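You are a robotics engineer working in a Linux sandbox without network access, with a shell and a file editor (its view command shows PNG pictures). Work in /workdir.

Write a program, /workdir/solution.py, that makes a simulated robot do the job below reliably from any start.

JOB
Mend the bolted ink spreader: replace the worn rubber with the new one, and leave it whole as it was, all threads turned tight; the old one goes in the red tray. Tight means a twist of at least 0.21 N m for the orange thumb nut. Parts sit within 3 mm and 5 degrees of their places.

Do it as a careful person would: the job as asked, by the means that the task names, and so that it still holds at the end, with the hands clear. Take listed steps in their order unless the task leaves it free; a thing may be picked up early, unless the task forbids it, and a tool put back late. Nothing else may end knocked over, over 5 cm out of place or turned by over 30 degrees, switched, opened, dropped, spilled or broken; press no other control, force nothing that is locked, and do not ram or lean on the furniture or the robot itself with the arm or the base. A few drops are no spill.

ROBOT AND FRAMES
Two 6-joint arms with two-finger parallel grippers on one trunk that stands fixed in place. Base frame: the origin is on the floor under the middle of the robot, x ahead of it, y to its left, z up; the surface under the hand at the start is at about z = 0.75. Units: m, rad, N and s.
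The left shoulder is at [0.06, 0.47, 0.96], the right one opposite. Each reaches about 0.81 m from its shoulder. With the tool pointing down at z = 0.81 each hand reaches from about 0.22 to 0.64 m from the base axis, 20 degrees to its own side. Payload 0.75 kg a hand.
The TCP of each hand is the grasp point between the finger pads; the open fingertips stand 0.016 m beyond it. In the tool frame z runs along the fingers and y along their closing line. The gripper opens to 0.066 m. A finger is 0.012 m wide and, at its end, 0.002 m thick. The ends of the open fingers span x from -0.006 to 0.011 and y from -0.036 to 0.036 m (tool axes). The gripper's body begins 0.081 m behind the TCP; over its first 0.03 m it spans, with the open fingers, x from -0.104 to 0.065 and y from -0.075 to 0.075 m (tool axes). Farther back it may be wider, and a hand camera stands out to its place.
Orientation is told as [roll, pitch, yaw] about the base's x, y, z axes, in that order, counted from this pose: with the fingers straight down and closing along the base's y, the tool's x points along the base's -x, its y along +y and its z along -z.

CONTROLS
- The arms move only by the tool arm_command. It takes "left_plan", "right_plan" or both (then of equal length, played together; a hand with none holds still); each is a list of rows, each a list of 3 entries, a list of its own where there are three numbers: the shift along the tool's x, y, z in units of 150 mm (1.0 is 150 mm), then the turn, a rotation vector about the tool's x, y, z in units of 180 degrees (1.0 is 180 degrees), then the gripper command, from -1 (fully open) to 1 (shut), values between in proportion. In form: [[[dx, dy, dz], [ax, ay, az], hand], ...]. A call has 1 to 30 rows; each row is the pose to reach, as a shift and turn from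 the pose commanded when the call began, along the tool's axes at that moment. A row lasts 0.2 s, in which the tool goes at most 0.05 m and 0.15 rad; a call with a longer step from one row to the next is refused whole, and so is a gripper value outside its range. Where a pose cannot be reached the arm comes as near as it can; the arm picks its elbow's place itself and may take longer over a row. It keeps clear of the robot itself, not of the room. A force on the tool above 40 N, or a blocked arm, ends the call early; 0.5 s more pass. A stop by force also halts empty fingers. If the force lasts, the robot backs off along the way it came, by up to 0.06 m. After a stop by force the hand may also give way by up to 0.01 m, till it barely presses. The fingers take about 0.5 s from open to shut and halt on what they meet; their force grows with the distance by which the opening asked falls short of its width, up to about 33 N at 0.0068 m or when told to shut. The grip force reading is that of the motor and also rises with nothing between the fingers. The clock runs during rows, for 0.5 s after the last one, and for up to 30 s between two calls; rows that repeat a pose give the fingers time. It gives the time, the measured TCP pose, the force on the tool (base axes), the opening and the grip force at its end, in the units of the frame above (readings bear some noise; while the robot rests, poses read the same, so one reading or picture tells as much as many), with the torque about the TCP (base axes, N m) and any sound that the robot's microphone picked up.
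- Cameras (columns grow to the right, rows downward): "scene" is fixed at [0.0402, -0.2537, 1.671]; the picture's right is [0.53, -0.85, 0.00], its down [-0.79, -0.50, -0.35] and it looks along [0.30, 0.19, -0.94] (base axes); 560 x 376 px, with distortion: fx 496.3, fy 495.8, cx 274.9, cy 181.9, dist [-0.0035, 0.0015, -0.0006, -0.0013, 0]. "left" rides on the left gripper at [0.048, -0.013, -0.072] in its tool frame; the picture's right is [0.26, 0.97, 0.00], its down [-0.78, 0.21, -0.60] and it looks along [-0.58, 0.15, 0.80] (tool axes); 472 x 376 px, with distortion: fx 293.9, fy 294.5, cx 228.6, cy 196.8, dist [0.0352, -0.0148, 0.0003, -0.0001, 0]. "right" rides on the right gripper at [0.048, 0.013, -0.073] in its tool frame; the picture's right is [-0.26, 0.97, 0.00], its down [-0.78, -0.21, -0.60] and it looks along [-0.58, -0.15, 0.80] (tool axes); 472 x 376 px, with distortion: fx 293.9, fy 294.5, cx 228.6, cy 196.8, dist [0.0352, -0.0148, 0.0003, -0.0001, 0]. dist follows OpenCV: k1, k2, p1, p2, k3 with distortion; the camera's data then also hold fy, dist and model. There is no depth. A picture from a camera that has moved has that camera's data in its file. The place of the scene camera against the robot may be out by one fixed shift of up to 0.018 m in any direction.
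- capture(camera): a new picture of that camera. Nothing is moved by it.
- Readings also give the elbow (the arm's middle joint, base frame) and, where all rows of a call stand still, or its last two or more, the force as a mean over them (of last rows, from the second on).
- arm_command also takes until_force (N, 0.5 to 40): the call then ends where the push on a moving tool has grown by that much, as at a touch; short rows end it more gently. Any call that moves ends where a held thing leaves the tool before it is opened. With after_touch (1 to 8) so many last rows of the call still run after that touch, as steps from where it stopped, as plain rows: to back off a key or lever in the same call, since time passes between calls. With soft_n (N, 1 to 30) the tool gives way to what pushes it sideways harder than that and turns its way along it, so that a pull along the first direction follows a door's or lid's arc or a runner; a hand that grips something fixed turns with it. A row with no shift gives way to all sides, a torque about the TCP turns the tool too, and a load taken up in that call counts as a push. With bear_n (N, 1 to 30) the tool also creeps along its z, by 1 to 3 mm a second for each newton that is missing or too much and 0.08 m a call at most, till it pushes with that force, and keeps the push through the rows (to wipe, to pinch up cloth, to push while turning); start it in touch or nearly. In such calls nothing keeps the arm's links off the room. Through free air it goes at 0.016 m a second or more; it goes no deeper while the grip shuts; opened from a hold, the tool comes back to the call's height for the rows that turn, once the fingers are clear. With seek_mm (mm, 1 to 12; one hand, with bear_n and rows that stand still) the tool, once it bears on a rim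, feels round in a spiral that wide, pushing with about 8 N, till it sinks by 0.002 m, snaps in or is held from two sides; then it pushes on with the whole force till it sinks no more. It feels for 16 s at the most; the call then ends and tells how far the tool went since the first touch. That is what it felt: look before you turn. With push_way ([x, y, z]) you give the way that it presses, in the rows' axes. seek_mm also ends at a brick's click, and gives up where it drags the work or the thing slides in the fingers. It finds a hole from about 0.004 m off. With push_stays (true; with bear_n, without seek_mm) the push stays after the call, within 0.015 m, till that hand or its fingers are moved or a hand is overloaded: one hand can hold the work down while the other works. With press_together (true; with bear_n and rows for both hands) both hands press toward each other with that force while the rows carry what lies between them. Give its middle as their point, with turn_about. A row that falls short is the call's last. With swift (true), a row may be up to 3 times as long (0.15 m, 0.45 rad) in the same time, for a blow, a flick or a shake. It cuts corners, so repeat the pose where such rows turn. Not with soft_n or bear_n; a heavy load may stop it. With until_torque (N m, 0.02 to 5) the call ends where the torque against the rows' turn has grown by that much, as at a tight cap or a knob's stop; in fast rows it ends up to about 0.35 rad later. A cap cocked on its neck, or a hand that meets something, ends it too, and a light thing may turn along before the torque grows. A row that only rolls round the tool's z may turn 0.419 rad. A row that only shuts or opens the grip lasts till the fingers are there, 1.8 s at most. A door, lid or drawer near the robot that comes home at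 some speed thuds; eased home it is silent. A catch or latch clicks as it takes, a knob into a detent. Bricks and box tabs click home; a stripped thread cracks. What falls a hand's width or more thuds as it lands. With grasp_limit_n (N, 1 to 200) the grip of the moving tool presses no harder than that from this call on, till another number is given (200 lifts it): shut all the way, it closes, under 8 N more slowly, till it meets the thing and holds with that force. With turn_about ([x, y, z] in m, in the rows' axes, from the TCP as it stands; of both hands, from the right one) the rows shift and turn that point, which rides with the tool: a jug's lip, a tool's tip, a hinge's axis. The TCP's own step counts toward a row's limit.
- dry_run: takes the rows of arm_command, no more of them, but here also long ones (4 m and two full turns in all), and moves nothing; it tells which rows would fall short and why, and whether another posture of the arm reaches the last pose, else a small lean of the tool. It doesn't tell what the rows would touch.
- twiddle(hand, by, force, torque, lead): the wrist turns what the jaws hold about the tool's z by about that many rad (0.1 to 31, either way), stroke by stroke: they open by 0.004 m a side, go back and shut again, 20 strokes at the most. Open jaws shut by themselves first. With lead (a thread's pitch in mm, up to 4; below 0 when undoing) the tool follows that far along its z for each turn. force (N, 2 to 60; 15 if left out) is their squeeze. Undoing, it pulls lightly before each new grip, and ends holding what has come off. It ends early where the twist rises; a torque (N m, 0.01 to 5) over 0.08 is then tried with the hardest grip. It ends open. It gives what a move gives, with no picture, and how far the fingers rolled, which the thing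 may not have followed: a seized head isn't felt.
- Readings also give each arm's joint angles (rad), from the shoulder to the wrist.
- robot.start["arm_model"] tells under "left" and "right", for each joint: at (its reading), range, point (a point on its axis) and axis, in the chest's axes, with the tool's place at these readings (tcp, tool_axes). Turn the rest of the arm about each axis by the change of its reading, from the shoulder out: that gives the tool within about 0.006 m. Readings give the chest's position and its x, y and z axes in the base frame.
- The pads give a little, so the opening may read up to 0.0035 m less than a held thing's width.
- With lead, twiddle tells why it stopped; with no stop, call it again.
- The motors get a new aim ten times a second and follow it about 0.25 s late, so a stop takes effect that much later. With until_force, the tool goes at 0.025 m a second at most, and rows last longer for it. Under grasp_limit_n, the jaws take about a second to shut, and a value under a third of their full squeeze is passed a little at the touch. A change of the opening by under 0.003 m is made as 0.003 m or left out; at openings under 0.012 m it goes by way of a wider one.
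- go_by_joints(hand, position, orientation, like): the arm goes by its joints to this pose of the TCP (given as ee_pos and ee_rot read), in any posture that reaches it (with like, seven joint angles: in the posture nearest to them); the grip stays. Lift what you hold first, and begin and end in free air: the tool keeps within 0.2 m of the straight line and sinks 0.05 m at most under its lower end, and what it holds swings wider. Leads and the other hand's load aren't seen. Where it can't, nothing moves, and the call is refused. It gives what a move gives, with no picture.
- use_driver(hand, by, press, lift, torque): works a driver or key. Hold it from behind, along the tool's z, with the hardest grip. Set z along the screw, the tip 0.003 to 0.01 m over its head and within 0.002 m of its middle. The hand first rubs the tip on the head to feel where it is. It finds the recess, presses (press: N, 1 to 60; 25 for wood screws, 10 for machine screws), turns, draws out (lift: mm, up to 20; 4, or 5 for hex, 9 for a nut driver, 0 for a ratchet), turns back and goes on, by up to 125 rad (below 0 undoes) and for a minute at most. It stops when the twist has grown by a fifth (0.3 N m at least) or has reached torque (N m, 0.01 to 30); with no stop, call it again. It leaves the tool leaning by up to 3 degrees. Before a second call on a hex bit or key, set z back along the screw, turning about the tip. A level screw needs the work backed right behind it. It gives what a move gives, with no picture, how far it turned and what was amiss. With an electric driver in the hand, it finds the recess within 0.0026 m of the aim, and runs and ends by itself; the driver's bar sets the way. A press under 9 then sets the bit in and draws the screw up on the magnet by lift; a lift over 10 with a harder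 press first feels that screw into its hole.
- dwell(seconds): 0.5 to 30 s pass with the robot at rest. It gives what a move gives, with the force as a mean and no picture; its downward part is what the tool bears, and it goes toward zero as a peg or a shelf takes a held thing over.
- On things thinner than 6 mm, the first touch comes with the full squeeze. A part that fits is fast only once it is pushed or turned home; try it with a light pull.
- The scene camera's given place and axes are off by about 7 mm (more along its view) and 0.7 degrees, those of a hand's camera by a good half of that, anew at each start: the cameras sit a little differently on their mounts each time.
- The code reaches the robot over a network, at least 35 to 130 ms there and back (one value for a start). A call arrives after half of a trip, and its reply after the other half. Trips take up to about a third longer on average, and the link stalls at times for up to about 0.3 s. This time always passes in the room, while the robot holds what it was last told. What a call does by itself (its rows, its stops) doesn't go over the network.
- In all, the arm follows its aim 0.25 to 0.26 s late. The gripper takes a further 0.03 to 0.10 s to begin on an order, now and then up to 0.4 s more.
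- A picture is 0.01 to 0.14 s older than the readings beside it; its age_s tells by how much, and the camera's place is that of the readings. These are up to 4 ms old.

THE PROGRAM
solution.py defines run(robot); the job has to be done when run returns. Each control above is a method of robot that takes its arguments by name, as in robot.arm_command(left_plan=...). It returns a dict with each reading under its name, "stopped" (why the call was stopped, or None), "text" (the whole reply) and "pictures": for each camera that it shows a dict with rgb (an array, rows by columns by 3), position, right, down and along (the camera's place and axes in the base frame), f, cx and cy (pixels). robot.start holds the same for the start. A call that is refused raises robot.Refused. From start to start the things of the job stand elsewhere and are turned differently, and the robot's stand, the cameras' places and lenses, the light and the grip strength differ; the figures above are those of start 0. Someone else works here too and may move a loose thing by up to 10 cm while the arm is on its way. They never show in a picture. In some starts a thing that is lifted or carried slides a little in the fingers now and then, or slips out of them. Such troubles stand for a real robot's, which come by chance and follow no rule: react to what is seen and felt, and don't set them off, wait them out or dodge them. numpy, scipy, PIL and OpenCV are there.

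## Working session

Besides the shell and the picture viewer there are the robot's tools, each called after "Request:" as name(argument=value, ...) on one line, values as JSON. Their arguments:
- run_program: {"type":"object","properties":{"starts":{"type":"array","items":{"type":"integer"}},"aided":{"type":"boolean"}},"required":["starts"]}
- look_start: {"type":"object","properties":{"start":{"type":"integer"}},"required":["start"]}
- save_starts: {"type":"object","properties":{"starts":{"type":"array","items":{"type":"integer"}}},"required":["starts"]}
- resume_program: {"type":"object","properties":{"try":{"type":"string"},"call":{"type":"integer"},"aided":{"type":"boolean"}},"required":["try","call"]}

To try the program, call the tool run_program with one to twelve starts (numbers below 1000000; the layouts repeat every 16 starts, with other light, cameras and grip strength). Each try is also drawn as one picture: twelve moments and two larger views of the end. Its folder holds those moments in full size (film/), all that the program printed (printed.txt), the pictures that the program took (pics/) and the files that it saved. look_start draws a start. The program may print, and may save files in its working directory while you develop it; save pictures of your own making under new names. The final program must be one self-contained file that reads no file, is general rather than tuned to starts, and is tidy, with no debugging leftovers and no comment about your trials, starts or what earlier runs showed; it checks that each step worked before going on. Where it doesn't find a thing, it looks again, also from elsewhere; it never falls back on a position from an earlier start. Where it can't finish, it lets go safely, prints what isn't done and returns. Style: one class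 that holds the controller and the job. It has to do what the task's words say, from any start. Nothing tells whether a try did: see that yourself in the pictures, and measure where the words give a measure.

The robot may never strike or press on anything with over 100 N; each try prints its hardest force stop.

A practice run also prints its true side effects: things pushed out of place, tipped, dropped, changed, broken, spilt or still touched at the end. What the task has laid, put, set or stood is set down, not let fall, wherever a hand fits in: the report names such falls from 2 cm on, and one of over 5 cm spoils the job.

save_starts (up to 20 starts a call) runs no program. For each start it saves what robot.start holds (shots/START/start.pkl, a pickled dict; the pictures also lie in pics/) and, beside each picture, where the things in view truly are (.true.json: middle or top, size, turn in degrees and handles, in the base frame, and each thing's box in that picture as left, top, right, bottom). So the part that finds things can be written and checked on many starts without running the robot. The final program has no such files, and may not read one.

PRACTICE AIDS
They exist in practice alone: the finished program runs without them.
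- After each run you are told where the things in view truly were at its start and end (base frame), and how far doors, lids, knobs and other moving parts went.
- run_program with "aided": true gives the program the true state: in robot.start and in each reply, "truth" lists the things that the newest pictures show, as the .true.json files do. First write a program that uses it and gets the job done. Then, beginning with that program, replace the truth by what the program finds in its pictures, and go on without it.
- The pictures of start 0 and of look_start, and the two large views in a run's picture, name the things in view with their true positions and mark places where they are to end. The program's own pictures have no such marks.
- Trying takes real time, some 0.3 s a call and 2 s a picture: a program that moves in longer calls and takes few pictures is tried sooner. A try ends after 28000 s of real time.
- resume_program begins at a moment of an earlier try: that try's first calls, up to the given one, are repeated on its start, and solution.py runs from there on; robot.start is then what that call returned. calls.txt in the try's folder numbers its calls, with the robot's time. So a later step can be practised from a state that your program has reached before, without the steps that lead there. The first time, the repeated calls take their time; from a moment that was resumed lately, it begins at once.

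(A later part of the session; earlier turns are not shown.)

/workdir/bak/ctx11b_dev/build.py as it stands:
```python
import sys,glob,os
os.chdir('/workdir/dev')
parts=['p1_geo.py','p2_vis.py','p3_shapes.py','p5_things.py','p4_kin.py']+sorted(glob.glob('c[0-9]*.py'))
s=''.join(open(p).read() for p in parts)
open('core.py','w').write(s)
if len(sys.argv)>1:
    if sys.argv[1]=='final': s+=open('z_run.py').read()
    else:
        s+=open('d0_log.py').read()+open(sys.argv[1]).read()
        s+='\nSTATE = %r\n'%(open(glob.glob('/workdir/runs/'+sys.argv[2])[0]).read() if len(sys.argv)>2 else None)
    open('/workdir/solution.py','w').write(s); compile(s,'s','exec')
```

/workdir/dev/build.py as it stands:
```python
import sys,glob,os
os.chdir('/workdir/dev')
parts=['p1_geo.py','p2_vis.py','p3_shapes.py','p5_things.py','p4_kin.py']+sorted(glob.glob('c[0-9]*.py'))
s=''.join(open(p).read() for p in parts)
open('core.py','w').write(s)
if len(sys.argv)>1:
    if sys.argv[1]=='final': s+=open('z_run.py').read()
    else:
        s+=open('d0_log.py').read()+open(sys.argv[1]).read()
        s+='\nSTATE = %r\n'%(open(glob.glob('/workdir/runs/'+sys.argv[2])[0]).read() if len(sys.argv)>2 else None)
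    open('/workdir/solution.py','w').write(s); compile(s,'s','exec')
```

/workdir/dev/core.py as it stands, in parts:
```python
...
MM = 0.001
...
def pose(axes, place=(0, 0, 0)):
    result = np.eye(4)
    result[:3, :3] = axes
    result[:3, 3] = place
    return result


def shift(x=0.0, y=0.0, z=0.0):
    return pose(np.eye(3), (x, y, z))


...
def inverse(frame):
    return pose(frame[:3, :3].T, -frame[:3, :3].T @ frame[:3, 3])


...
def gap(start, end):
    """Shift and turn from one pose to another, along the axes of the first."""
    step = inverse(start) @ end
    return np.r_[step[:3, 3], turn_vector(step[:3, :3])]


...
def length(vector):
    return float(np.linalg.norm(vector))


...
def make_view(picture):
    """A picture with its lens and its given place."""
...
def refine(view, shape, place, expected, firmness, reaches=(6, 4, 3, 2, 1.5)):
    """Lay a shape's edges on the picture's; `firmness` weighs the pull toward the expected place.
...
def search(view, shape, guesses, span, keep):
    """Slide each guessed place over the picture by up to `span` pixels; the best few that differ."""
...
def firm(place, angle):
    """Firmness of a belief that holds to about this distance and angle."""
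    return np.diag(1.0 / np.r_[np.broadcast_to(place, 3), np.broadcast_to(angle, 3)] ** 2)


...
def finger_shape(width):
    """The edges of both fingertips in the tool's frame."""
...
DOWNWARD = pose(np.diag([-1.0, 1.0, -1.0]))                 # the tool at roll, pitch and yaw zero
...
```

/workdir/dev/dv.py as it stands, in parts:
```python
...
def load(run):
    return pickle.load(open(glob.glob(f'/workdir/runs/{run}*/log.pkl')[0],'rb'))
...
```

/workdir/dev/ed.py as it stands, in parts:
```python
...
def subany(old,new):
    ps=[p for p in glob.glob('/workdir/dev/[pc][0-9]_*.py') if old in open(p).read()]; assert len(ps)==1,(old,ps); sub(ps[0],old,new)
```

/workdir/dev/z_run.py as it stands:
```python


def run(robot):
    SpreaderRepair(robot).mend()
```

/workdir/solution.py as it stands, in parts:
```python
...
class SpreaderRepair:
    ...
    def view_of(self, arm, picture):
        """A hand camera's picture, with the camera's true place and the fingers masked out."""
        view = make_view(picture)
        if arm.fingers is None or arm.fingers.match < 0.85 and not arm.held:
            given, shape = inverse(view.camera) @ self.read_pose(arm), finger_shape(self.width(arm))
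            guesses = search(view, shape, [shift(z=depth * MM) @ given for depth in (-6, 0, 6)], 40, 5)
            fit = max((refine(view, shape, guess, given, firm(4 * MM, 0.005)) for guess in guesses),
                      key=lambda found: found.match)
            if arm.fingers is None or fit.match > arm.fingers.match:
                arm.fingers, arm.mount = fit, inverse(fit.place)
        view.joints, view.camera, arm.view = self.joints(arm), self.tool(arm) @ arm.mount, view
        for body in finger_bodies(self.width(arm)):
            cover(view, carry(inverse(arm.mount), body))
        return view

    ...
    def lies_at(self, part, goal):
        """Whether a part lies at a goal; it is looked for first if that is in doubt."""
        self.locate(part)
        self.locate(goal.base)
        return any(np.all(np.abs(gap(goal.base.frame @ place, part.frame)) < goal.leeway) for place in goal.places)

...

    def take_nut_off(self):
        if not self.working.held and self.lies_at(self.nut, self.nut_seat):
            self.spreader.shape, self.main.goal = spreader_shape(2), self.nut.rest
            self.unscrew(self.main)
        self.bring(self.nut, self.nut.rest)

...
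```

```bash
cd /workdir/dev; cat p2_vis.py; cat dv.py; ls ../runs | tail -50
```

```text
# ---------------------------------------------------------------- pictures

def shading(rgb):
    """A picture's smoothed colours, their gradients and the level of brightness."""
    smooth = cv2.GaussianBlur(rgb, (0, 0), 0.8)
    return dict(smooth=smooth,
                slope_u=cv2.Sobel(smooth, cv2.CV_32F, 1, 0, scale=0.125),
                slope_v=cv2.Sobel(smooth, cv2.CV_32F, 0, 1, scale=0.125),
                level=cv2.GaussianBlur(rgb.mean(2), (0, 0), 2.0) + 0.25 * float(rgb.mean()))


def make_view(picture):
    """A picture with its lens and its given place."""
    rgb = np.asarray(picture["rgb"], np.float32)[..., :3]
    axes = np.array([picture["right"], picture["down"], picture["along"]], float).T
    return SimpleNamespace(
        **shading(rgb),
        focal=np.array([picture["f"], picture.get("fy", picture["f"])], float),
        middle=np.array([picture["cx"], picture["cy"]], float),
        dist=np.array(picture.get("dist", np.zeros(5)), float),
        size=np.array(rgb.shape[1::-1]),
        camera=pose(Rotation.from_matrix(axes).as_matrix(), picture["position"]),
        covered=np.zeros(rgb.shape[:2], np.uint8), joints=None)


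def project(view, points):
    """Pixels of points that are given in the camera's frame."""
    flat = points[..., :2] / np.maximum(points[..., 2:], 3 * MM)
    x, y = flat[..., 0], flat[..., 1]
    k1, k2, p1, p2, k3 = view.dist[:5]
    rr = np.minimum(x * x + y * y, 1.5)
    radial = 1 + rr * (k1 + rr * (k2 + rr * k3))
    bent = np.stack([x * radial + 2 * p1 * x * y + p2 * (rr + 2 * x * x),
                     y * radial + 2 * p2 * x * y + p1 * (rr + 2 * y * y)], -1)
    return bent * view.focal + view.middle


def in_open_view(view, pixels, border=3):
    """Which pixels lie in the picture and are not covered by the hand or what it holds."""
    inside = ((pixels >= border) & (pixels <= view.size - 1 - border)).all(-1)
    index = np.clip(np.rint(pixels).astype(int), 0, view.size - 1)
    return inside & (view.covered[index[..., 1], index[..., 0]] == 0)


def cover(view, points, margin=3):
    """Mark a convex body, given by points in the camera's frame, as blocking the view."""
    pixels = np.rint(np.clip(project(view, points), -3e4, 3e4)).astype(np.int32)
    hull = cv2.convexHull(pixels)
    cv2.fillConvexPoly(view.covered, hull, 1)
    cv2.polylines(view.covered, [hull], True, 1, 2 * margin)


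def sample(image, pixels):
    pixels = np.asarray(pixels, np.float32)
    return cv2.remap(image, pixels[..., 0], pixels[..., 1], cv2.INTER_CUBIC, borderMode=cv2.BORDER_REPLICATE)


def blocked(points, eye, boxes):
    """Which points are hidden from the eye by one of the boxes (x0, x1, y0, y1, z0, z1)."""
    way = eye - points
    way[np.abs(way) < 1e-9] = 1e-9
    hidden = np.zeros(len(points), bool)
    for box in boxes:
        first = (box[0::2] + 0.2 * MM - points) / way
        second = (box[1::2] - 0.2 * MM - points) / way
        enter, leave = np.minimum(first, second).max(1), np.maximum(first, second).min(1)
        hidden |= (enter < leave) & (leave > 0) & (enter < 1)
    return hidden


def outline(view, shape, place):
    """A shape's unhidden edge points at a place in the camera's frame: points, pixels, normals."""
    eye = inverse(place)[:3, 3]
    edges = np.vstack([shape.edges] + [flanks(post, eye) for post in shape.posts])
    edges = skirt(edges, eye) if shape.plain else edges[~blocked(edges[:, :3], eye, shape.boxes)]
    pixels = project(view, carry(place, edges[:, :3]))
    along = unit(project(view, carry(place, edges[:, :3] + 0.1 * MM * edges[:, 3:6])) - pixels)
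    return edges, pixels, np.c_[-along[:, 1], along[:, 0]]


def edge_peaks(view, pixels, normals, reach):
    """Offsets along each normal, and how clear an edge lies at each of them (0 to 1)."""
    offsets = np.arange(-reach - 1, reach + 1.01, 0.5)
    along = np.c_[normals[:, 1], -normals[:, 0]]
    spots = pixels[:, None] + offsets[None, :, None] * normals[:, None]
    slope_u, slope_v = (sum(sample(image, spots + side * along[:, None]) for side in (-1.2, 0, 1.2)) / 3
                        for image in (view.slope_u, view.slope_v))
    across = np.linalg.norm(slope_u * normals[:, 0, None, None] + slope_v * normals[:, 1, None, None], axis=2)
    skew = np.linalg.norm(slope_u * along[:, 0, None, None] + slope_v * along[:, 1, None, None], axis=2)
    before, here, after = across[:, :-2], across[:, 1:-1], across[:, 2:]
    clear = (across - 1.5 * skew)[:, 1:-1] / sample(view.level, spots[:, 1:-1])
    clear = np.clip((clear - 0.012) / 0.05, 0, 1) ** 0.5 * ((here > before) & (here >= after))
    fine = 0.25 * (after - before) / np.maximum(2 * here - before - after, 1e-6)
    return offsets[1:-1] + np.clip(fine, -0.25, 0.25), clear


def refine(view, shape, place, expected, firmness, reaches=(6, 4, 3, 2, 1.5)):
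    """Lay a shape's edges on the picture's; `firmness` weighs the pull toward the expected place.

    The fit's `match` is the part of the edges in open view that was found, its `share` the part of them all.
    """
    for reach in reaches:
        edges, pixels, normals = outline(view, shape, place)
        seen, total = in_open_view(view, pixels), edges[:, 6].sum()
        if seen.sum() < 12:
            return SimpleNamespace(place=place, match=0.0, count=0.0, share=0.0, firmness=firmness)
        edges, pixels, normals = edges[seen], pixels[seen], normals[seen]
        offsets, clear = edge_peaks(view, pixels, normals, reach)
        effect = np.stack([((project(view, carry(nudged(place, 1e-5 * axis), edges[:, :3])) - pixels)
                            * normals).sum(1) / 1e-5 for axis in np.eye(6)], 1)
        away, step, rows = gap(expected, place), np.zeros(6), np.arange(len(edges))
        for spread in np.array([0.7, 0.5, 0.35, 0.3]) * reach:
            miss = offsets - (effect @ step)[:, None]
            liking = clear * np.exp(-0.5 * (miss / spread) ** 2)
            best = liking.argmax(1)
            weight = liking[rows, best] * edges[:, 6]
            known = effect.T @ (effect * weight[:, None]) / (0.6 + 0.15 * reach) ** 2
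            pull = effect.T @ (weight * offsets[rows, best]) / (0.6 + 0.15 * reach) ** 2
            step = np.linalg.solve(known + firmness, pull - firmness @ away)
        place = nudged(place, step)
    hits = (clear * np.exp(-0.5 * (miss / 0.8) ** 2)).max(1) * edges[:, 6]
    return SimpleNamespace(place=place, match=hits.sum() / edges[:, 6].sum(), count=hits.sum(),
                           share=hits.sum() / total, firmness=known + firmness)


def edge_maps(view):
    """Half-size maps of how clear an edge is, for each of twelve directions of its normal."""
    maps = []
    for angle in np.arange(12) * np.pi / 12:
        c, s = np.float32(np.cos(angle)), np.float32(np.sin(angle))
        across = np.linalg.norm(view.slope_u * c + view.slope_v * s, axis=2)
        skew = np.linalg.norm(view.slope_v * c - view.slope_u * s, axis=2)
        clear = np.clip(((across - 1.5 * skew) / view.level - 0.012) / 0.06, 0, 1)
        maps.append(cv2.GaussianBlur(cv2.dilate(clear, np.ones((3, 3))), (0, 0), 1.2) - 0.25)
    return maps


def tinted(rgb, tint):
    """Which pixels have a tint: hue and its leeway in degrees, least and most saturation.

    Where bright light clips the red, a warm hue may show more than twice as far toward yellow.
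    """
    hsv = cv2.cvtColor(np.clip(rgb, 0, 255) / np.float32(255), cv2.COLOR_RGB2HSV)
    hue, leeway, least, most = tint
    off = (hsv[..., 0] - hue + 180) % 360 - 180
    yellowing = np.where(rgb[..., 0] > 245, 1.2 * hue, 0)
    return (off >= -leeway) & (off <= leeway + yellowing) & (hsv[..., 1] >= least) & (hsv[..., 1] <= most)


def silhouettes(view, tint):
    """A view in which nothing is left but the silhouettes of what has a tint."""
    colour = cv2.cvtColor(np.float32([[[tint[0] % 360, 0.8, 200]]]), cv2.COLOR_HSV2RGB)
    rgb = np.where(tinted(view.smooth, tint)[..., None], colour, np.float32(90))
    return SimpleNamespace(**{**vars(view), **shading(rgb)})


def search(view, shape, guesses, span, keep):
    """Slide each guessed place over the picture by up to `span` pixels; the best few that differ."""
    half = int(span) // 2 + 1
    maps = np.array(edge_maps(view) + [tinted(view.smooth, shape.tint) - np.float32(0.5)]) * (view.covered == 0)
    maps = np.pad(maps[:, ::2, ::2], ((0, 0), (2 * half, 2 * half), (2 * half, 2 * half)))
    found = []
    for place in guesses:
        edges, pixels, normals = outline(view, shape, place)
        layers = np.rint(np.arctan2(normals[:, 1], normals[:, 0]) * 12 / np.pi).astype(int) % 12
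        layers = np.r_[layers, np.full(len(shape.spots), 12)]
        weights = np.r_[edges[:, 6], np.full(len(shape.spots), 2.0)].astype(np.float32)
        corners = np.rint(np.vstack([pixels, project(view, carry(place, shape.spots))]) / 2).astype(int) + half
        near = ((corners >= 0) & (corners < np.array(maps.shape[:0:-1]) - 2 * half)).all(1)
        score = np.zeros((2 * half + 1, 2 * half + 1), np.float32)
        for weight, layer, (column, row) in zip(weights[near], layers[near], corners[near]):
            score += weight * maps[layer, row:row + 2 * half + 1, column:column + 2 * half + 1]
        depth = np.median(carry(place, edges[:, :3])[:, 2])
        for _ in range(2):
            row, column = np.unravel_index(score.argmax(), score.shape)
            slide = 2 * (np.array([column, row]) - half) / view.focal * depth
            found.append((score[row, column], shift(*slide) @ place))
            score[max(row - 3, 0):row + 4, max(column - 3, 0):column + 4] = -1e9
    chosen = []
    for _, place in sorted(found, key=lambda item: -item[0]):
        if all(length(gap(place, other) / ([4 * MM] * 3 + [0.1] * 3)) > 1 for other in chosen):
            chosen.append(place)
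        if len(chosen) == keep:
            break
    return chosen


def firm(place, angle):
    """Firmness of a belief that holds to about this distance and angle."""
    return np.diag(1.0 / np.r_[np.broadcast_to(place, 3), np.broadcast_to(angle, 3)] ** 2)


def square_on(view, frame, reach, cell):
    """The picture redrawn square-on to a frame's xy plane, around its origin."""
    count = int(reach / cell)
    x, y = np.meshgrid(np.arange(-count, count + 1), np.arange(count, -count - 1, -1))
    points = carry(inverse(view.camera) @ frame, np.stack([x, y, 0 * x], -1) * cell)
    pixels = project(view, points)
    eye = carry(inverse(frame), view.camera[:3, 3]) / cell
    flat = make_view(dict(rgb=sample(view.smooth, pixels), position=view.camera[:3, 3], f=max(eye[2], 1.0),
                          right=frame[:3, 0], down=-frame[:3, 1], along=-frame[:3, 2],
                          cx=count + eye[0], cy=count - eye[1]))
    flat.covered = (~in_open_view(view, pixels) | (points[..., 2] < 0.02)).astype(np.uint8)
    return flat


def likely_places(view, shape, frame, doubt, keep):
    """A square-on view, and the likeliest places in it of a shape within `doubt` of a frame."""
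    def range_of(limit, step):
        return np.arange(-round(limit / step), round(limit / step) + 1) * step

    radius = shape.radius
    cell = np.clip(radius / 75, 0.6 * MM, 1.5 * MM)
    flat = square_on(view, frame @ shift(z=shape.top), max(doubt[:2]) + radius + 0.01, cell)
    place, distance = inverse(flat.camera) @ frame, length(view.camera[:3, 3] - frame[:3, 3])
    guesses = [place @ shift(z=rise) @ spin(z=yaw) @ spin(x=pitch)
               for rise in range_of(doubt[2], 4 * cell * distance / radius)
               for yaw in range_of(min(doubt[5], shape.headings / 2), min(6 * cell / radius, 0.13))
               for pitch in range_of(doubt[3], 15 * cell / radius)]
    return flat, search(flat, shape, guesses, max(doubt[:2]) / cell, keep)


def best_of(fits):
    return max((fit for fit in fits if fit), key=lambda fit: fit.count * fit.match, default=None)


def fit_near(view, shape, frame, doubt):
    """The shape's pose within `doubt` (shifts and turns along its axes) of a frame; None if it is not there."""
    doubt = np.r_[doubt[:5], max(doubt[5], 5 * MM / shape.radius)]
    least_match, least_share = (0.55, 0.15) if doubt[1] < 0.01 else (0.68, 0.3)
    least_match, least_tint = (0.8, 0.9) if shape.plain else (least_match, 0.5)
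    flat, places = likely_places(view, shape, frame, doubt, 5)
    firmness, fits = firm(doubt[:3] / 2, doubt[3:] / 2), []
    for place in places:
        place = refine(flat, shape, place, inverse(flat.camera) @ frame, firmness, (6, 4, 3)).place
        fit = refine(view, shape, inverse(view.camera) @ flat.camera @ place, inverse(view.camera) @ frame, firmness)
        spots = project(view, carry(fit.place, shape.spots))
        spots = spots[in_open_view(view, spots)]
        fit.frame, fit.joints = view.camera @ fit.place, view.joints
        fit.tint = tinted(sample(view.smooth, spots[None]), shape.tint).mean() if len(spots) else 0.0
        pinned = fit.firmness.diagonal()[:2].min() > (3.2 * MM) ** -2
        if (fit.match > least_match and fit.tint > least_tint and fit.share > least_share and pinned
                and np.all(np.abs(gap(frame, fit.frame)) < 2 * doubt)):
            fits.append(fit)
    return best_of(fits)


def fit_wide(view, shape, frame, doubt):
    """As fit_near, for a shape anywhere within 17 cm of a level frame and turned any way."""
    flat, places = likely_places(view, shape, frame, np.array([0.17, 0.17, 0, 0, 0, np.pi]), 6)
    return best_of(fit_near(view, shape, flat.camera @ place, doubt) for place in places)
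import pickle,glob,os,sys
exec(open('/workdir/dev/core.py').read())
np.set_printoptions(precision=2, suppress=True, linewidth=170)
def load(run):
    return pickle.load(open(glob.glob(f'/workdir/runs/{run}*/log.pkl')[0],'rb'))
def views(run):
    out={}
    for n,c,k,r in load(run):
        if c=='capture':
            v=make_view(r['picture']); v.rgb=r['picture']['rgb']; v.n=n; v.truth=r.get('truth'); v.given=v.camera.copy()
            if 'state' in r:
                s=r['state']; v.__dict__.update(s); v.covered=np.unpackbits(s['covered'])[:376*472].reshape(376,472).copy()
            out[n]=v
    return out
def img(v,s=2,gamma=.75,mask=False):
    im=(255*(np.clip(cv2.resize((v.rgb if hasattr(v,'rgb') else v.smooth)[...,::-1].astype(np.float32),None,fx=s,fy=s,interpolation=cv2.INTER_CUBIC),0,255)/255.)**gamma).astype(np.uint8)
    if mask:
        c,_=cv2.findContours(cv2.resize(v.covered,im.shape[1::-1],interpolation=0),cv2.RETR_LIST,cv2.CHAIN_APPROX_NONE); cv2.drawContours(im,c,-1,(255,255,0),1)
    if hasattr(v,'n'): cv2.putText(im,str(v.n),(5,22),0,.7,(0,255,255),2)
    return im
def dots(view,shape,place,s=2,gamma=.75,im=None,col=(0,255,0)):
    if im is None: im=img(view,s,gamma)
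    e,px,n=outline(view,shape,place); ok=in_open_view(view,px)
    for u,o in zip(px,ok): cv2.circle(im,tuple(int(k) for k in np.clip(((u+.5)*s-.5)*16,-1e6,1e6)),13,col if o else (255,0,255),-1,cv2.LINE_AA,4)
    return im
def sheet(ims,cols=3,name='a'):
    ims=list(ims); ims+= [np.zeros_like(ims[0])]*(-len(ims)%cols)
    cv2.imwrite(f'/workdir/v/{name}.png',np.vstack([np.hstack(ims[i:i+cols]) for i in range(0,len(ims),cols)]))
042_start172
042_start173
042_start174
042_start175
043_start135
043_start151
043_start155
043_start161
043_start163
043_start164
043_start167
043_start170
043_start171
043_start172
044_start176
044_start177
044_start178
044_start179
044_start180
044_start181
044_start182
044_start183
044_start184
044_start185
044_start186
044_start187
045_start188
045_start189
045_start190
045_start191
045_start192
045_start193
045_start194
045_start195
045_start196
045_start197
045_start198
045_start199
046_start188
046_start189
046_start193
046_start194
046_start196
046_start200
046_start201
046_start202
046_start203
046_start204
046_start205
046_start206
```

```bash
cd /workdir/dev; nproc; cat > t62.py <<'E'
from dv import *
import json, PIL.Image, time, re
from multiprocessing import Pool
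cv2.setNumThreads(1)
def first(run,side):
    p=f'{run}/pics/000_{side}.json'; d=json.load(open(p)); d['rgb']=np.array(PIL.Image.open(p[:-4]+'png').convert('RGB')); v=make_view(d); v.rgb=d['rgb']; return v,d
runs={}
for r in sorted(glob.glob('/workdir/runs/0*_start*')):
    if os.path.exists(r+'/pics/000_left.json'): runs[int(r.split('start')[1])]=r
print(len(runs))
r=runs[204]; print(open(r+'/pics/000_right.json').read()[:900]); print(os.listdir(r)); print(open(r+'/calls.txt').read()[:600])
E
python3 t62.py; cat c1_arm.py | head -120; grep -n "def finger_shape" -A22 p5_things.py p3_shapes.py
```

```text
2
139
{"position": [0.2627, -0.1597, 1.1278], "right": [0.2511, 0.9679, -0.0124], "down": [0.7831, -0.1956, 0.5903], "along": [0.5689, -0.158, -0.8071], "f": 293.9, "cx": 228.6, "cy": 196.8, "fy": 294.5, "dist": [0.0352, -0.0148, 0.0003, -0.0001, 0], "model": "radial", "age_s": 0.026}
['film', 'state_s04_178.txt', 'dev.txt', 'calls.txt', 'solution.py', 'state_s02_20.txt', 'fits.pkl', 'state_s01_0.txt', 'printed.txt', 'state_s03_117.txt', 'pics', 'log.pkl', 'film.png']
1 15.0 s arm_command
2 17.9 s arm_command
3 18.0 s capture
4 21.9 s arm_command
5 21.9 s capture
6 28.2 s arm_command
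7 28.2 s capture
8 34.3 s arm_command
9 38.1 s arm_command
10 38.1 s capture
11 43.5 s arm_command
12 43.5 s capture
13 49.9 s arm_command
14 53.5 s arm_command
15 53.6 s capture
16 57.1 s arm_command
17 57.1 s capture
18 63.6 s arm_command
19 65.2 s arm_command
20 65.2 s capture
21 68.0 s arm_command
22 70.2 s arm_command
23 70.2 s capture
24 72.0 s arm_command
25 72.0 s capture
26 76.9 s arm_command
27 77.0 s capture
28 78.8 s arm_command
29 78.8 s capture
30 80.4 s arm_comma


# ---------------------------------------------------------------- the job

CLEAR = 0.068                                                 # height that passes over everything at the jig
CLOSE = np.array([6 * MM, 6 * MM, 5 * MM, 0.02, 0.02, 0.05])  # doubts about a thing's pose
NEAR = np.array([0.012, 0.012, 0.012, 0.12, 0.1, 0.12])
LOOSE = np.array([0.015, 0.015, 0.02, 0.25, 0.3, 0.12])
LEANING = np.array([0.012, 0.03, 0.012, 0.12, 0.3, 0.15])
LEVEL = np.array([1, 1, 4 * MM, 0.02, 0.02, 1])
UPRIGHT = np.array([1, 1, 1, 1, 0.02, 1])
IN_JIG = np.array([5 * MM, 5 * MM, 2 * MM, 0.012, 0.012, 0.04])
SEATED = np.array([3.5 * MM, 3.5 * MM, 3 * MM, 0.045, 0.09, 0.045])
BENCH_FRONT = -0.17
BENCH_SPOTS = [(0.0, 0.0), (0.0, 0.25), (0.0, -0.25), (0.0, 0.45), (0.0, -0.45)]
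SWING = 2.75                                                  # the wrist's roll to either side in a stroke
PITCH = 1 * MM
SNUG, TIGHT = 0.1, 0.4                                        # torque readings, N m; they include the wrist's friction


class Trouble(Exception):
    """A step did not work."""


class SpreaderRepair:
    """Arm control, perception and the job. Poses are in the spreader's frame: x away from the robot, z up."""

    def __init__(self, robot):
        self.robot = robot
        self.readings = dict(robot.start)
        self.arms = {side: make_arm(robot.start, side) for side in ("left", "right")}
        self.main = self.working = None
        self.spreader = make_thing("spreader", spreader_shape(3), solids=JIG_SOLIDS + OFF_BENCH)
        self.handle = make_thing("handle", None, (40, 140, 16), 6, 52)
        self.tray = make_thing("red tray", tray_shape(), solids=TRAY_SOLIDS)
        self.nut = make_thing("thumb nut", nut_shape(), (27, 27, 16), 3, 44, (3, 6, 8, 100, 100, 400))
        self.bar = make_thing("clamp bar", slab_shape(24, 10, [0], STEEL, np.pi), (24, 140, 10), opening=40)
        self.bar_on_edge = make_thing("clamp bar", slab_shape(10, 24, [], STEEL, np.pi), (10, 140, 24), 17.5, 24,
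                                      (2, 4, 2, 25, 20, 30))
        self.worn, self.new = (make_thing(name, slab_shape(46, 9, [11], tint, 2 * np.pi), (46, 140, 9), opening=62)
                               for name, tint in (("worn rubber", OCHRE), ("new rubber", GREEN)))
        self.tray.most_doubt, self.bar_on_edge.most_doubt, self.bar_on_edge.well_seen = LEVEL, UPRIGHT, 0.9
        self.bar.leanings, self.worn.leanings = leanings(self.bar, 0.032), leanings(self.worn, 0.018)
        self.new.leanings = self.worn.leanings

    # ------------------------------------------------------------ readings

    def call(self, control, **arguments):
        reply = getattr(self.robot, control)(**arguments)
        self.readings.update(reply)
        return reply

    def reading(self, arm, name):
        return np.array(self.readings[f"{arm.side}_{name}"], float)

    def width(self, arm):
        return float(self.reading(arm, "grip_width"))

    def read_pose(self, arm):
        axes = Rotation.from_euler("xyz", self.reading(arm, "ee_rot")).as_matrix()
        return pose(axes @ DOWNWARD[:3, :3], self.reading(arm, "ee_pos"))

    def joints(self, arm):
        """The joint readings, sharpened by the pose reading."""
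        joints = self.reading(arm, "joint angles")[arm.used]
        frame, jacobian = forward(arm, joints)
        weights = 1 / np.repeat([0.2 * MM, 0.6 * MM], 3)
        matrix = np.vstack([jacobian * weights[:, None], np.eye(6) / (0.6 * MM)])
        error = np.r_[base_gap(frame, self.read_pose(arm)) * weights, np.zeros(6)]
        return joints + np.linalg.lstsq(matrix, error, rcond=None)[0]

    def tool(self, arm):
        return true_forward(arm, self.joints(arm))[0]

    def twist(self, arm):
        """The torque against tightening."""
        return float(self.reading(arm, "torque")[2])

    def wrist(self, arm):
        """The wrist's roll about the tool's z."""
        return arm.handed * self.joints(arm)[5]

    # ------------------------------------------------------------ motion

    def command(self, arm, steps, **options):
        """Play steps (shift and turn along the tool's axes) from the pose last commanded."""
        rows = [[(step[:3] / 0.15).tolist(), (step[3:] / np.pi).tolist(), arm.grip] for step in steps]
        stopped = self.call("arm_command", **{f"{arm.side}_plan": rows}, **options)["stopped"]
        if stopped and "until_torque" not in options:
            raise Trouble(f"the {arm.side} arm was stopped: {stopped}")
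        return stopped

    def path_to(self, arm, target, stride):
        """Joint readings along a straight line to the target, the wrist turning the way that it can."""
        joints, start = self.joints(arm), self.tool(arm)
        end = solve_joints(arm, target, joints)
        if end is None:
            raise Trouble(f"a place is out of the {arm.side} arm's reach")
        roll = arm.handed * (wrapped(end[5]) - joints[5])
        way = base_gap(start, target @ spin(z=-roll))
        count = int(max(1, np.ceil(length(way[:3]) / stride), np.ceil((length(way[3:]) + abs(roll)) / 0.12)))
        path = []
        for part in np.arange(1, count + 1) / count:
            between = pose(turn(part * way[3:]) @ start[:3, :3], start[:3, 3] + part * way[:3]) @ spin(z=part * roll)
            joints = solve_joints(arm, between, joints)
            if joints is None:
                raise Trouble(f"a path leaves the {arm.side} arm's reach")
            path.append(joints)
        return path

    def follow(self, arm, path):
        """Lead the joints through a path, each a dead band ahead of where it is to be, then ease off."""
        last = self.joints(arm)
        origin, aims = forward(arm, last)[0], []
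        reach = length((forward(arm, path[-1])[0][:3, 3] - arm.points[1])[:2])
        slack = (RAMP_SLACK if len(path) > 2 else STEP_SLACK) + reach * REACH_SLACK
        for joints in path:
            aims.append(joints + slack * np.clip((joints - last) * len(path) / (1.5 * MM), -1, 1))
            last = joints
        aims += [aims[-1], aims[-1], path[-1]]
p5_things.py:3:def finger_shape(width):
p5_things.py-4-    """The edges of both fingertips in the tool's frame."""
p5_things.py-5-    edges = []
p5_things.py-6-    for side in (1, -1):
p5_things.py-7-        y = width / 2 / MM
p5_things.py-8-        edges += [line((8.85, side * y, 16), (-1, side * y, 16), 1.2),
p5_things.py-9-                  line((-1, side * y, 16), (-17.3, side * (y + 4.5), -29), 3.0),
p5_things.py-10-                  line((8.85, side * (y + 2), 16), (13.6, side * (y + 12.3), -8), 1.9)]
p5_things.py-11-    return shape_of(edges)
p5_things.py-12-
p5_things.py-13-
p5_things.py-14-def finger_bodies(width):
p5_things.py-15-    """Points on the outside of each finger, in the tool's frame."""
p5_things.py-16-    y = width / 2 / MM
p5_things.py-17-    return [np.array([(x, side * (y + out), 16 - up) for up in (0, 10, 24, 45, 70)
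p5_things.py-18-                      for x in (-1 - 0.37 * up, 8.85 + 0.22 * up) for out in (0.08 * up, 2 + 0.45 * up)]) * MM
p5_things.py-19-            for side in (1, -1)]
p5_things.py-20-
p5_things.py-21-
p5_things.py-22-GREEN, OCHRE, ORANGE, RED = (125, 45, 0.18, 1), (36, 26, 0.18, 1), (20, 16, 0.3, 1), (3, 13, 0.28, 1)
p5_things.py-23-STEEL = (0, 180, 0, 0.35)
p5_things.py-24-PINS = (-48, 48)
p5_things.py-25-STUD_TOP = 54.5 * MM
```

```bash
cd /workdir/dev; cat > t62.py <<'E'
from dv import *
import json, PIL.Image, time, re
from multiprocessing import Pool
from scipy.spatial.transform import Rotation
cv2.setNumThreads(1)
def first(run,side):
    p=f'{run}/pics/000_{side}.json'; d=json.load(open(p)); d['rgb']=np.array(PIL.Image.open(p[:-4]+'png').convert('RGB')); v=make_view(d); v.rgb=d['rgb']; return v
def givens(run):
    R={}; out={}
    for n,c,k,r in load(run):
        R.update(r)
        if c=='capture' and k['camera'] not in out:
            s=k['camera']; axes=Rotation.from_euler("xyz", R[s+'_ee_rot']).as_matrix(); T=pose(axes@DOWNWARD[:3,:3], R[s+'_ee_pos'])
            out[s]=inverse(make_view(r['picture']).camera)@T
            if len(out)==2: return out
G=givens('046_start204'); G2=givens('046_start205')
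print([gap(G[s],G2[s])*1000 for s in G])
runs={}
for r in sorted(glob.glob('/workdir/runs/0*_start*')):
    if os.path.exists(r+'/pics/000_left.json'): runs[int(r.split('start')[1])]=r
shape=finger_shape(0.0659)
def one(a):
    n,s=a; v=first(runs[n],s); given=G[s]; out=[]
    for depths,span,keep,f in (((-6,0,6),40,5,firm(4*MM,.005)),(range(-21,22,3),60,12,firm(4*MM,.005))):
        t=time.process_time()
        gs=search(v,shape,[shift(z=d*MM)@given for d in depths],span,keep)
        fit=max((refine(v,shape,g,given,f) for g in gs),key=lambda f:f.match)
        out.append((fit.match,fit.share,gap(inverse(given),inverse(fit.place))*1000,time.process_time()-t))
    return n,s,out
with Pool(2) as p: res=p.map(one,[(n,s) for n in runs for s in ('left','right')])
pickle.dump(res,open('/tmp/t62.pkl','wb'))
for n,s,(a,b) in res:
    if length((a[2]-b[2])[:3])>.5 or min(a[0],b[0])<.88: print(n,s,'old %.2f %.2f'%a[:2],a[2],'new %.2f %.2f'%b[:2],b[2],'%.2fs'%b[3])
A=np.array([b[2] for n,s,(a,b) in res]); print(A.std(0),np.abs(A).max(0),np.percentile([b[0] for n,s,(a,b) in res],[0,1,5,25,50]))
E
time python3 t62.py
```

```text
[array([ 0.89,  0.64,  0.01,  3.33, -1.27, -0.32]), array([-1.63, -1.  ,  2.51,  1.34,  1.66, -2.04])]
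11 right old 0.78 0.78 [ -4.33  -1.2   -4.58   0.28   7.2  -13.26] new 0.98 0.98 [ -1.01   0.67 -12.49   0.73  -3.09   4.96] 0.12s
13 right old 0.74 0.74 [ -0.24  -3.64  -6.36  -0.57   7.2  -17.24] new 0.97 0.97 [  2.88  -1.96 -13.02   0.91  -1.62   0.41] 0.12s
21 right old 0.66 0.66 [-0.34 -4.47 -3.93  1.77 -5.6  -5.48] new 0.97 0.97 [  0.87  -4.1  -10.01   0.85  -1.13  -8.73] 0.13s
24 right old 0.72 0.72 [  1.54  -1.64  -3.25  -0.66   7.   -14.18] new 0.96 0.96 [ 4.55  0.21 -9.85  1.83 -0.31  1.79] 0.13s
46 right old 0.96 0.96 [ 7.23 -0.87 -0.12  0.21 -1.34  1.22] new 0.77 0.77 [ 8.09 -0.02 -2.3   3.03 -1.39  7.25] 0.13s
103 right old 0.88 0.88 [ 2.69  0.7   3.92  3.01 -4.17  1.6 ] new 0.88 0.88 [ 2.68  0.7   3.92  3.01 -4.16  1.6 ] 0.13s
107 left old 0.86 0.86 [ 3.71  4.52  4.33 -1.22  9.66  1.75] new 0.86 0.86 [ 3.71  4.52  4.33 -1.22  9.66  1.75] 0.13s
115 right old 0.82 0.82 [ -1.79  -0.3   -2.86  -0.95   5.1  -10.61] new 0.94 0.94 [  1.62   1.45 -10.2   -1.92  -6.01   5.91] 0.12s
127 left old 0.60 0.60 [-1.32  1.71 11.71  1.79  0.96  8.7 ] new 0.95 0.95 [-2.8   0.14 15.53  2.33  4.93  2.91] 0.13s
133 left old 0.63 0.63 [ 2.41  4.7   6.51  2.16 -6.07  6.56] new 0.96 0.96 [ 0.92  2.56 10.47 -2.55 -1.78  1.86] 0.14s
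161 right old 0.57 0.57 [-5.24  1.78  6.41  1.4   1.41 -8.77] new 0.91 0.89 [-2.75 -0.9  12.38  1.25 -1.18  4.25] 0.14s
177 right old 0.88 0.88 [ 0.59  2.91  7.74 -2.17 -7.6   0.43] new 0.88 0.88 [ 0.59  2.91  7.74 -2.17 -7.6   0.43] 0.13s
183 right old 0.87 0.87 [-2.55 -3.16 -1.65  2.73 -1.02 -0.44] new 0.86 0.86 [-2.54 -3.18 -1.64  2.57 -1.1  -0.44] 0.13s
191 right old 0.77 0.77 [ -1.96  -1.72  -4.19   1.06   5.08 -12.85] new 0.94 0.94 [  1.19   0.3  -11.66   3.91  -3.33   4.69] 0.14s
204 right old 0.74 0.74 [ 2.73 -6.06  6.79  2.8  -5.56  1.06] new 0.95 0.95 [  1.12   0.22 -12.93   3.37  -0.84  -6.26] 0.14s
[2.38 2.25 4.88 2.21 3.06 4.11] [ 8.09  6.69 15.53  8.33  9.66 12.91] [0.77 0.87 0.91 0.94 0.95]
real	0m33.039s
user	1m3.912s
sys	0m0.215s
```

```bash
cd /workdir/dev; sed -i 's/(((-6,0,6),40,5,firm(4\*MM,.005)),(range(-21,22,3),60,12,firm(4\*MM,.005)))/((range(-21,22,3),60,12,firm(4*MM,.005)),(range(-21,22,2),60,40,firm(4*MM,.005)))/' t62.py; time python3 t62.py
```

```text
[array([ 0.89,  0.64,  0.01,  3.33, -1.27, -0.32]), array([-1.63, -1.  ,  2.51,  1.34,  1.66, -2.04])]
46 right old 0.77 0.77 [ 8.09 -0.02 -2.3   3.03 -1.39  7.25] new 0.96 0.96 [ 7.23 -0.87 -0.12  0.21 -1.33  1.22] 0.17s
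103 right old 0.88 0.88 [ 2.68  0.7   3.92  3.01 -4.16  1.6 ] new 0.88 0.88 [ 2.68  0.7   3.92  3.01 -4.16  1.6 ] 0.17s
107 left old 0.86 0.86 [ 3.71  4.52  4.33 -1.22  9.66  1.75] new 0.86 0.86 [ 3.71  4.52  4.32 -1.22  9.66  1.75] 0.16s
177 right old 0.88 0.88 [ 0.59  2.91  7.74 -2.17 -7.6   0.43] new 0.88 0.88 [ 0.59  2.91  7.74 -2.17 -7.6   0.43] 0.17s
183 right old 0.86 0.86 [-2.54 -3.18 -1.64  2.57 -1.1  -0.44] new 0.86 0.86 [-2.54 -3.18 -1.64  2.56 -1.1  -0.44] 0.18s
[2.37 2.25 4.88 2.21 3.06 4.09] [ 7.23  6.69 15.53  8.33  9.66 12.92] [0.86 0.88 0.91 0.94 0.95]
real	0m44.468s
user	1m27.458s
sys	0m0.168s
```

```bash
cd /workdir/dev; cat ed.py; python3 - <<'E'
exec(open('ed.py').read())
subany('''[shift(z=depth * MM) @ given for depth in (-6, 0, 6)], 40, 5)''','''[shift(z=depth * MM) @ given for depth in range(-21, 22, 2)], 60, 40)''')
subany('''    def take_nut_off(self):
        if not self.working.held and self.lies_at(self.nut, self.nut_seat):
''','''    def nut_on_stud(self):
        """Whether the nut is on the stud; if it seems not to be, the spreader is looked for anew to make sure."""
        self.spreader.sure = self.lies_at(self.nut, self.nut_seat)
        return self.lies_at(self.nut, self.nut_seat)

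    def take_nut_off(self):
        if not self.working.held and self.nut_on_stud():
''')
E
python3 build.py final; cd ..; awk 'length>120' solution.py; python3 -m pyflakes solution.py; grep -n "range(-21" solution.py; grep -n "nut_on_stud" solution.py; grep -n "truth\|open(\|pickle\|dev" solution.py; wc -l solution.py; cp solution.py bak/final_047.py; mkdir -p bak/src047; cp dev/p?_*.py dev/c?_*.py dev/z_run.py bak/src047/; diff bak/final_044.py solution.py
```

```text
import glob
def sub(path, old, new):
    s=open(path).read(); assert s.count(old)==1,(path,old,s.count(old)); open(path,'w').write(s.replace(old,new))
def subany(old,new):
    ps=[p for p in glob.glob('/workdir/dev/[pc][0-9]_*.py') if old in open(p).read()]; assert len(ps)==1,(old,ps); sub(ps[0],old,new)
870:            guesses = search(view, shape, [shift(z=depth * MM) @ given for depth in range(-21, 22, 2)], 60, 40)
1434:    def nut_on_stud(self):
1440:        if not self.working.held and self.nut_on_stud():
1565 solution.py
5a6
> from contextlib import suppress
473c474
<                            most_doubt=np.inf, well_seen=0.48,
---
>                            most_doubt=np.inf, well_seen=0.48, leanings=[],
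501a503,510
> def leanings(slab, floor):
>     """Poses in which a slab leans on the posts from either side, with its foot near this height, or on the handle."""
>     props = [shift(-3 * MM, 0, floor), shift(3 * MM, 0, floor) @ spin(z=np.pi), shift(0.042, 0, 0.025)]
>     middles = [prop @ shift(x=-slab.width * np.cos(slope)) @ spin(y=-slope) @ shift(x=slab.width / 2)
>                for prop in props for slope in (0.7, 1.15)]
>     return [frame for middle in middles for frame in turns_of(middle, round(slab.shape.headings / np.pi))]
> 
> 
637a647
> LEANING = np.array([0.012, 0.03, 0.012, 0.12, 0.3, 0.15])
670a681,682
>         self.bar.leanings, self.worn.leanings = leanings(self.bar, 0.032), leanings(self.worn, 0.018)
>         self.new.leanings = self.worn.leanings
858c870
<             guesses = search(view, shape, [shift(z=depth * MM) @ given for depth in (-6, 0, 6)], 40, 5)
---
>             guesses = search(view, shape, [shift(z=depth * MM) @ given for depth in range(-21, 22, 2)], 60, 40)
896a909,917
>     def sight_leaning(self, thing, view, rival):
>         """Find a slab leaning on the spreader, if that fits the view clearly better than a rival fit does."""
>         least = max(0.77, rival.match + 0.04) if rival else 0.77
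>         fits = (fit_near(view, thing.shape, frame, LEANING) for frame in thing.leanings)
>         fit = best_of(fit for fit in fits if fit and fit.match > least and fit.share > 0.6)
>         if fit:
>             thing.frame = fit.frame
>         return fit
> 
933c954,957
<                 fit = self.sight(thing, self.look(arm), LOOSE, spot)
---
>                 view = self.look(arm)
>                 fit = self.sight(thing, view, LOOSE, spot)
>                 if length(spot) < 0.13 and not (fit and fit.match > 0.85):
>                     fit = self.sight_leaning(thing, view, fit) or fit
1052a1077,1118
>     def plan_tipping(self, part, upright):
>         """An arm and a grip for a slab that is to stand upright here, and its tilted pose at its resting place."""
>         ends = [levelled(part.rest.base.frame @ place, 2 * MM) @ shift(x=-part.width / 2) @ spin(y=0.55)
>                 @ shift(z=part.width / 2) for place in part.rest.places]
>         grips = [shift(y=along) @ hand_pose(0, 0, 0.014, yaw) @ shift(x=-3 * MM)
>                  for along in np.arange(-6, 7) * 6 * MM for yaw in (np.pi / 2, -np.pi / 2)]
>         sweep = finger_sweep(SimpleNamespace(width=part.shape.top, opening=part.opening))
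>         choices = [(abs(grip[1, 3]) / 0.02 + self.crowding(part, carry(upright @ grip, sweep))
>                     + 100 * leaflet_overlap(upright @ grip) + 0.1 * length(gap(upright, end)[3:])
>                     + 0.3 * (arm is not self.working), arm, grip, end)
>                    for arm in self.arms.values() for grip in grips for end in ends]
>         for _, arm, grip, end in sorted(choices, key=lambda choice: choice[0]):
>             if all(within_reach(arm, shift(z=rise) @ frame @ grip) for frame in (upright, end) for rise in (0, 0.06)):
>                 return arm, grip, end
>         raise Trouble(f"the {part.name} is out of reach")
> 
>     def lay_flat(self, part):
>         """Lift a slab that leans steeply by its upper edge, and tip it over at its resting place, the same face up."""
>         slope = max(turns_of(part.frame @ shift(z=part.shape.top / 2), 2), key=lambda twin: twin[2, 0])
>         upright = levelled(slope, slope[2, 3]) @ shift(x=max(0.0, part.width * slope[2, 2] - 0.0235))
>         part.sure = False
>         arm, grip, end = self.plan_tipping(part, upright)
>         target, lift = upright @ grip, shift(z=0.055)
>         self.travel(arm, target)
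>         self.open_to(arm, part.opening)
>         self.settle(arm, self.raised(arm, target), 1.5 * MM, 3 * MM)
>         self.move(arm, target, 7 * MM)
>         self.settle(arm, target, 1.5 * MM, 2 * MM, tries=2)
>         self.shut(arm, 20)
>         with suppress(Trouble):  # as the slab swings upright the fingers close further, which can stop the arm
>             self.move(arm, shift(z=0.025) @ target, 5 * MM)
>         self.shut(arm)
>         self.move(arm, lift @ target, 7 * MM)
>         if self.width(arm) < 4 * MM:
>             raise Trouble(f"the {part.name} was not gripped")
>         self.move(arm, lift @ levelled(end, upright[2, 3]) @ grip)
>         arm.hold, part.frame = inverse(grip), levelled(end, part.rest.places[0][2, 3])
>         self.lay(arm, end)
>         self.open_to(arm, self.width(arm) + 0.012)
>         self.move(arm, self.tool(arm) @ shift(z=-0.035), 7 * MM)
>         self.open_to(arm, 0.066)
> 
1214a1281,1283
>                 if part.leanings and abs(part.frame[2, 0]) > 0.55:
>                     self.lay_flat(part)
>                     continue
1364a1434,1438
>     def nut_on_stud(self):
>         """Whether the nut is on the stud; if it seems not to be, the spreader is looked for anew to make sure."""
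>         self.spreader.sure = self.lies_at(self.nut, self.nut_seat)
>         return self.lies_at(self.nut, self.nut_seat)
> 
1366c1440
<         if not self.working.held and self.lies_at(self.nut, self.nut_seat):
---
>         if not self.working.held and self.nut_on_stud():
python3.13: No module named pyflakes
```

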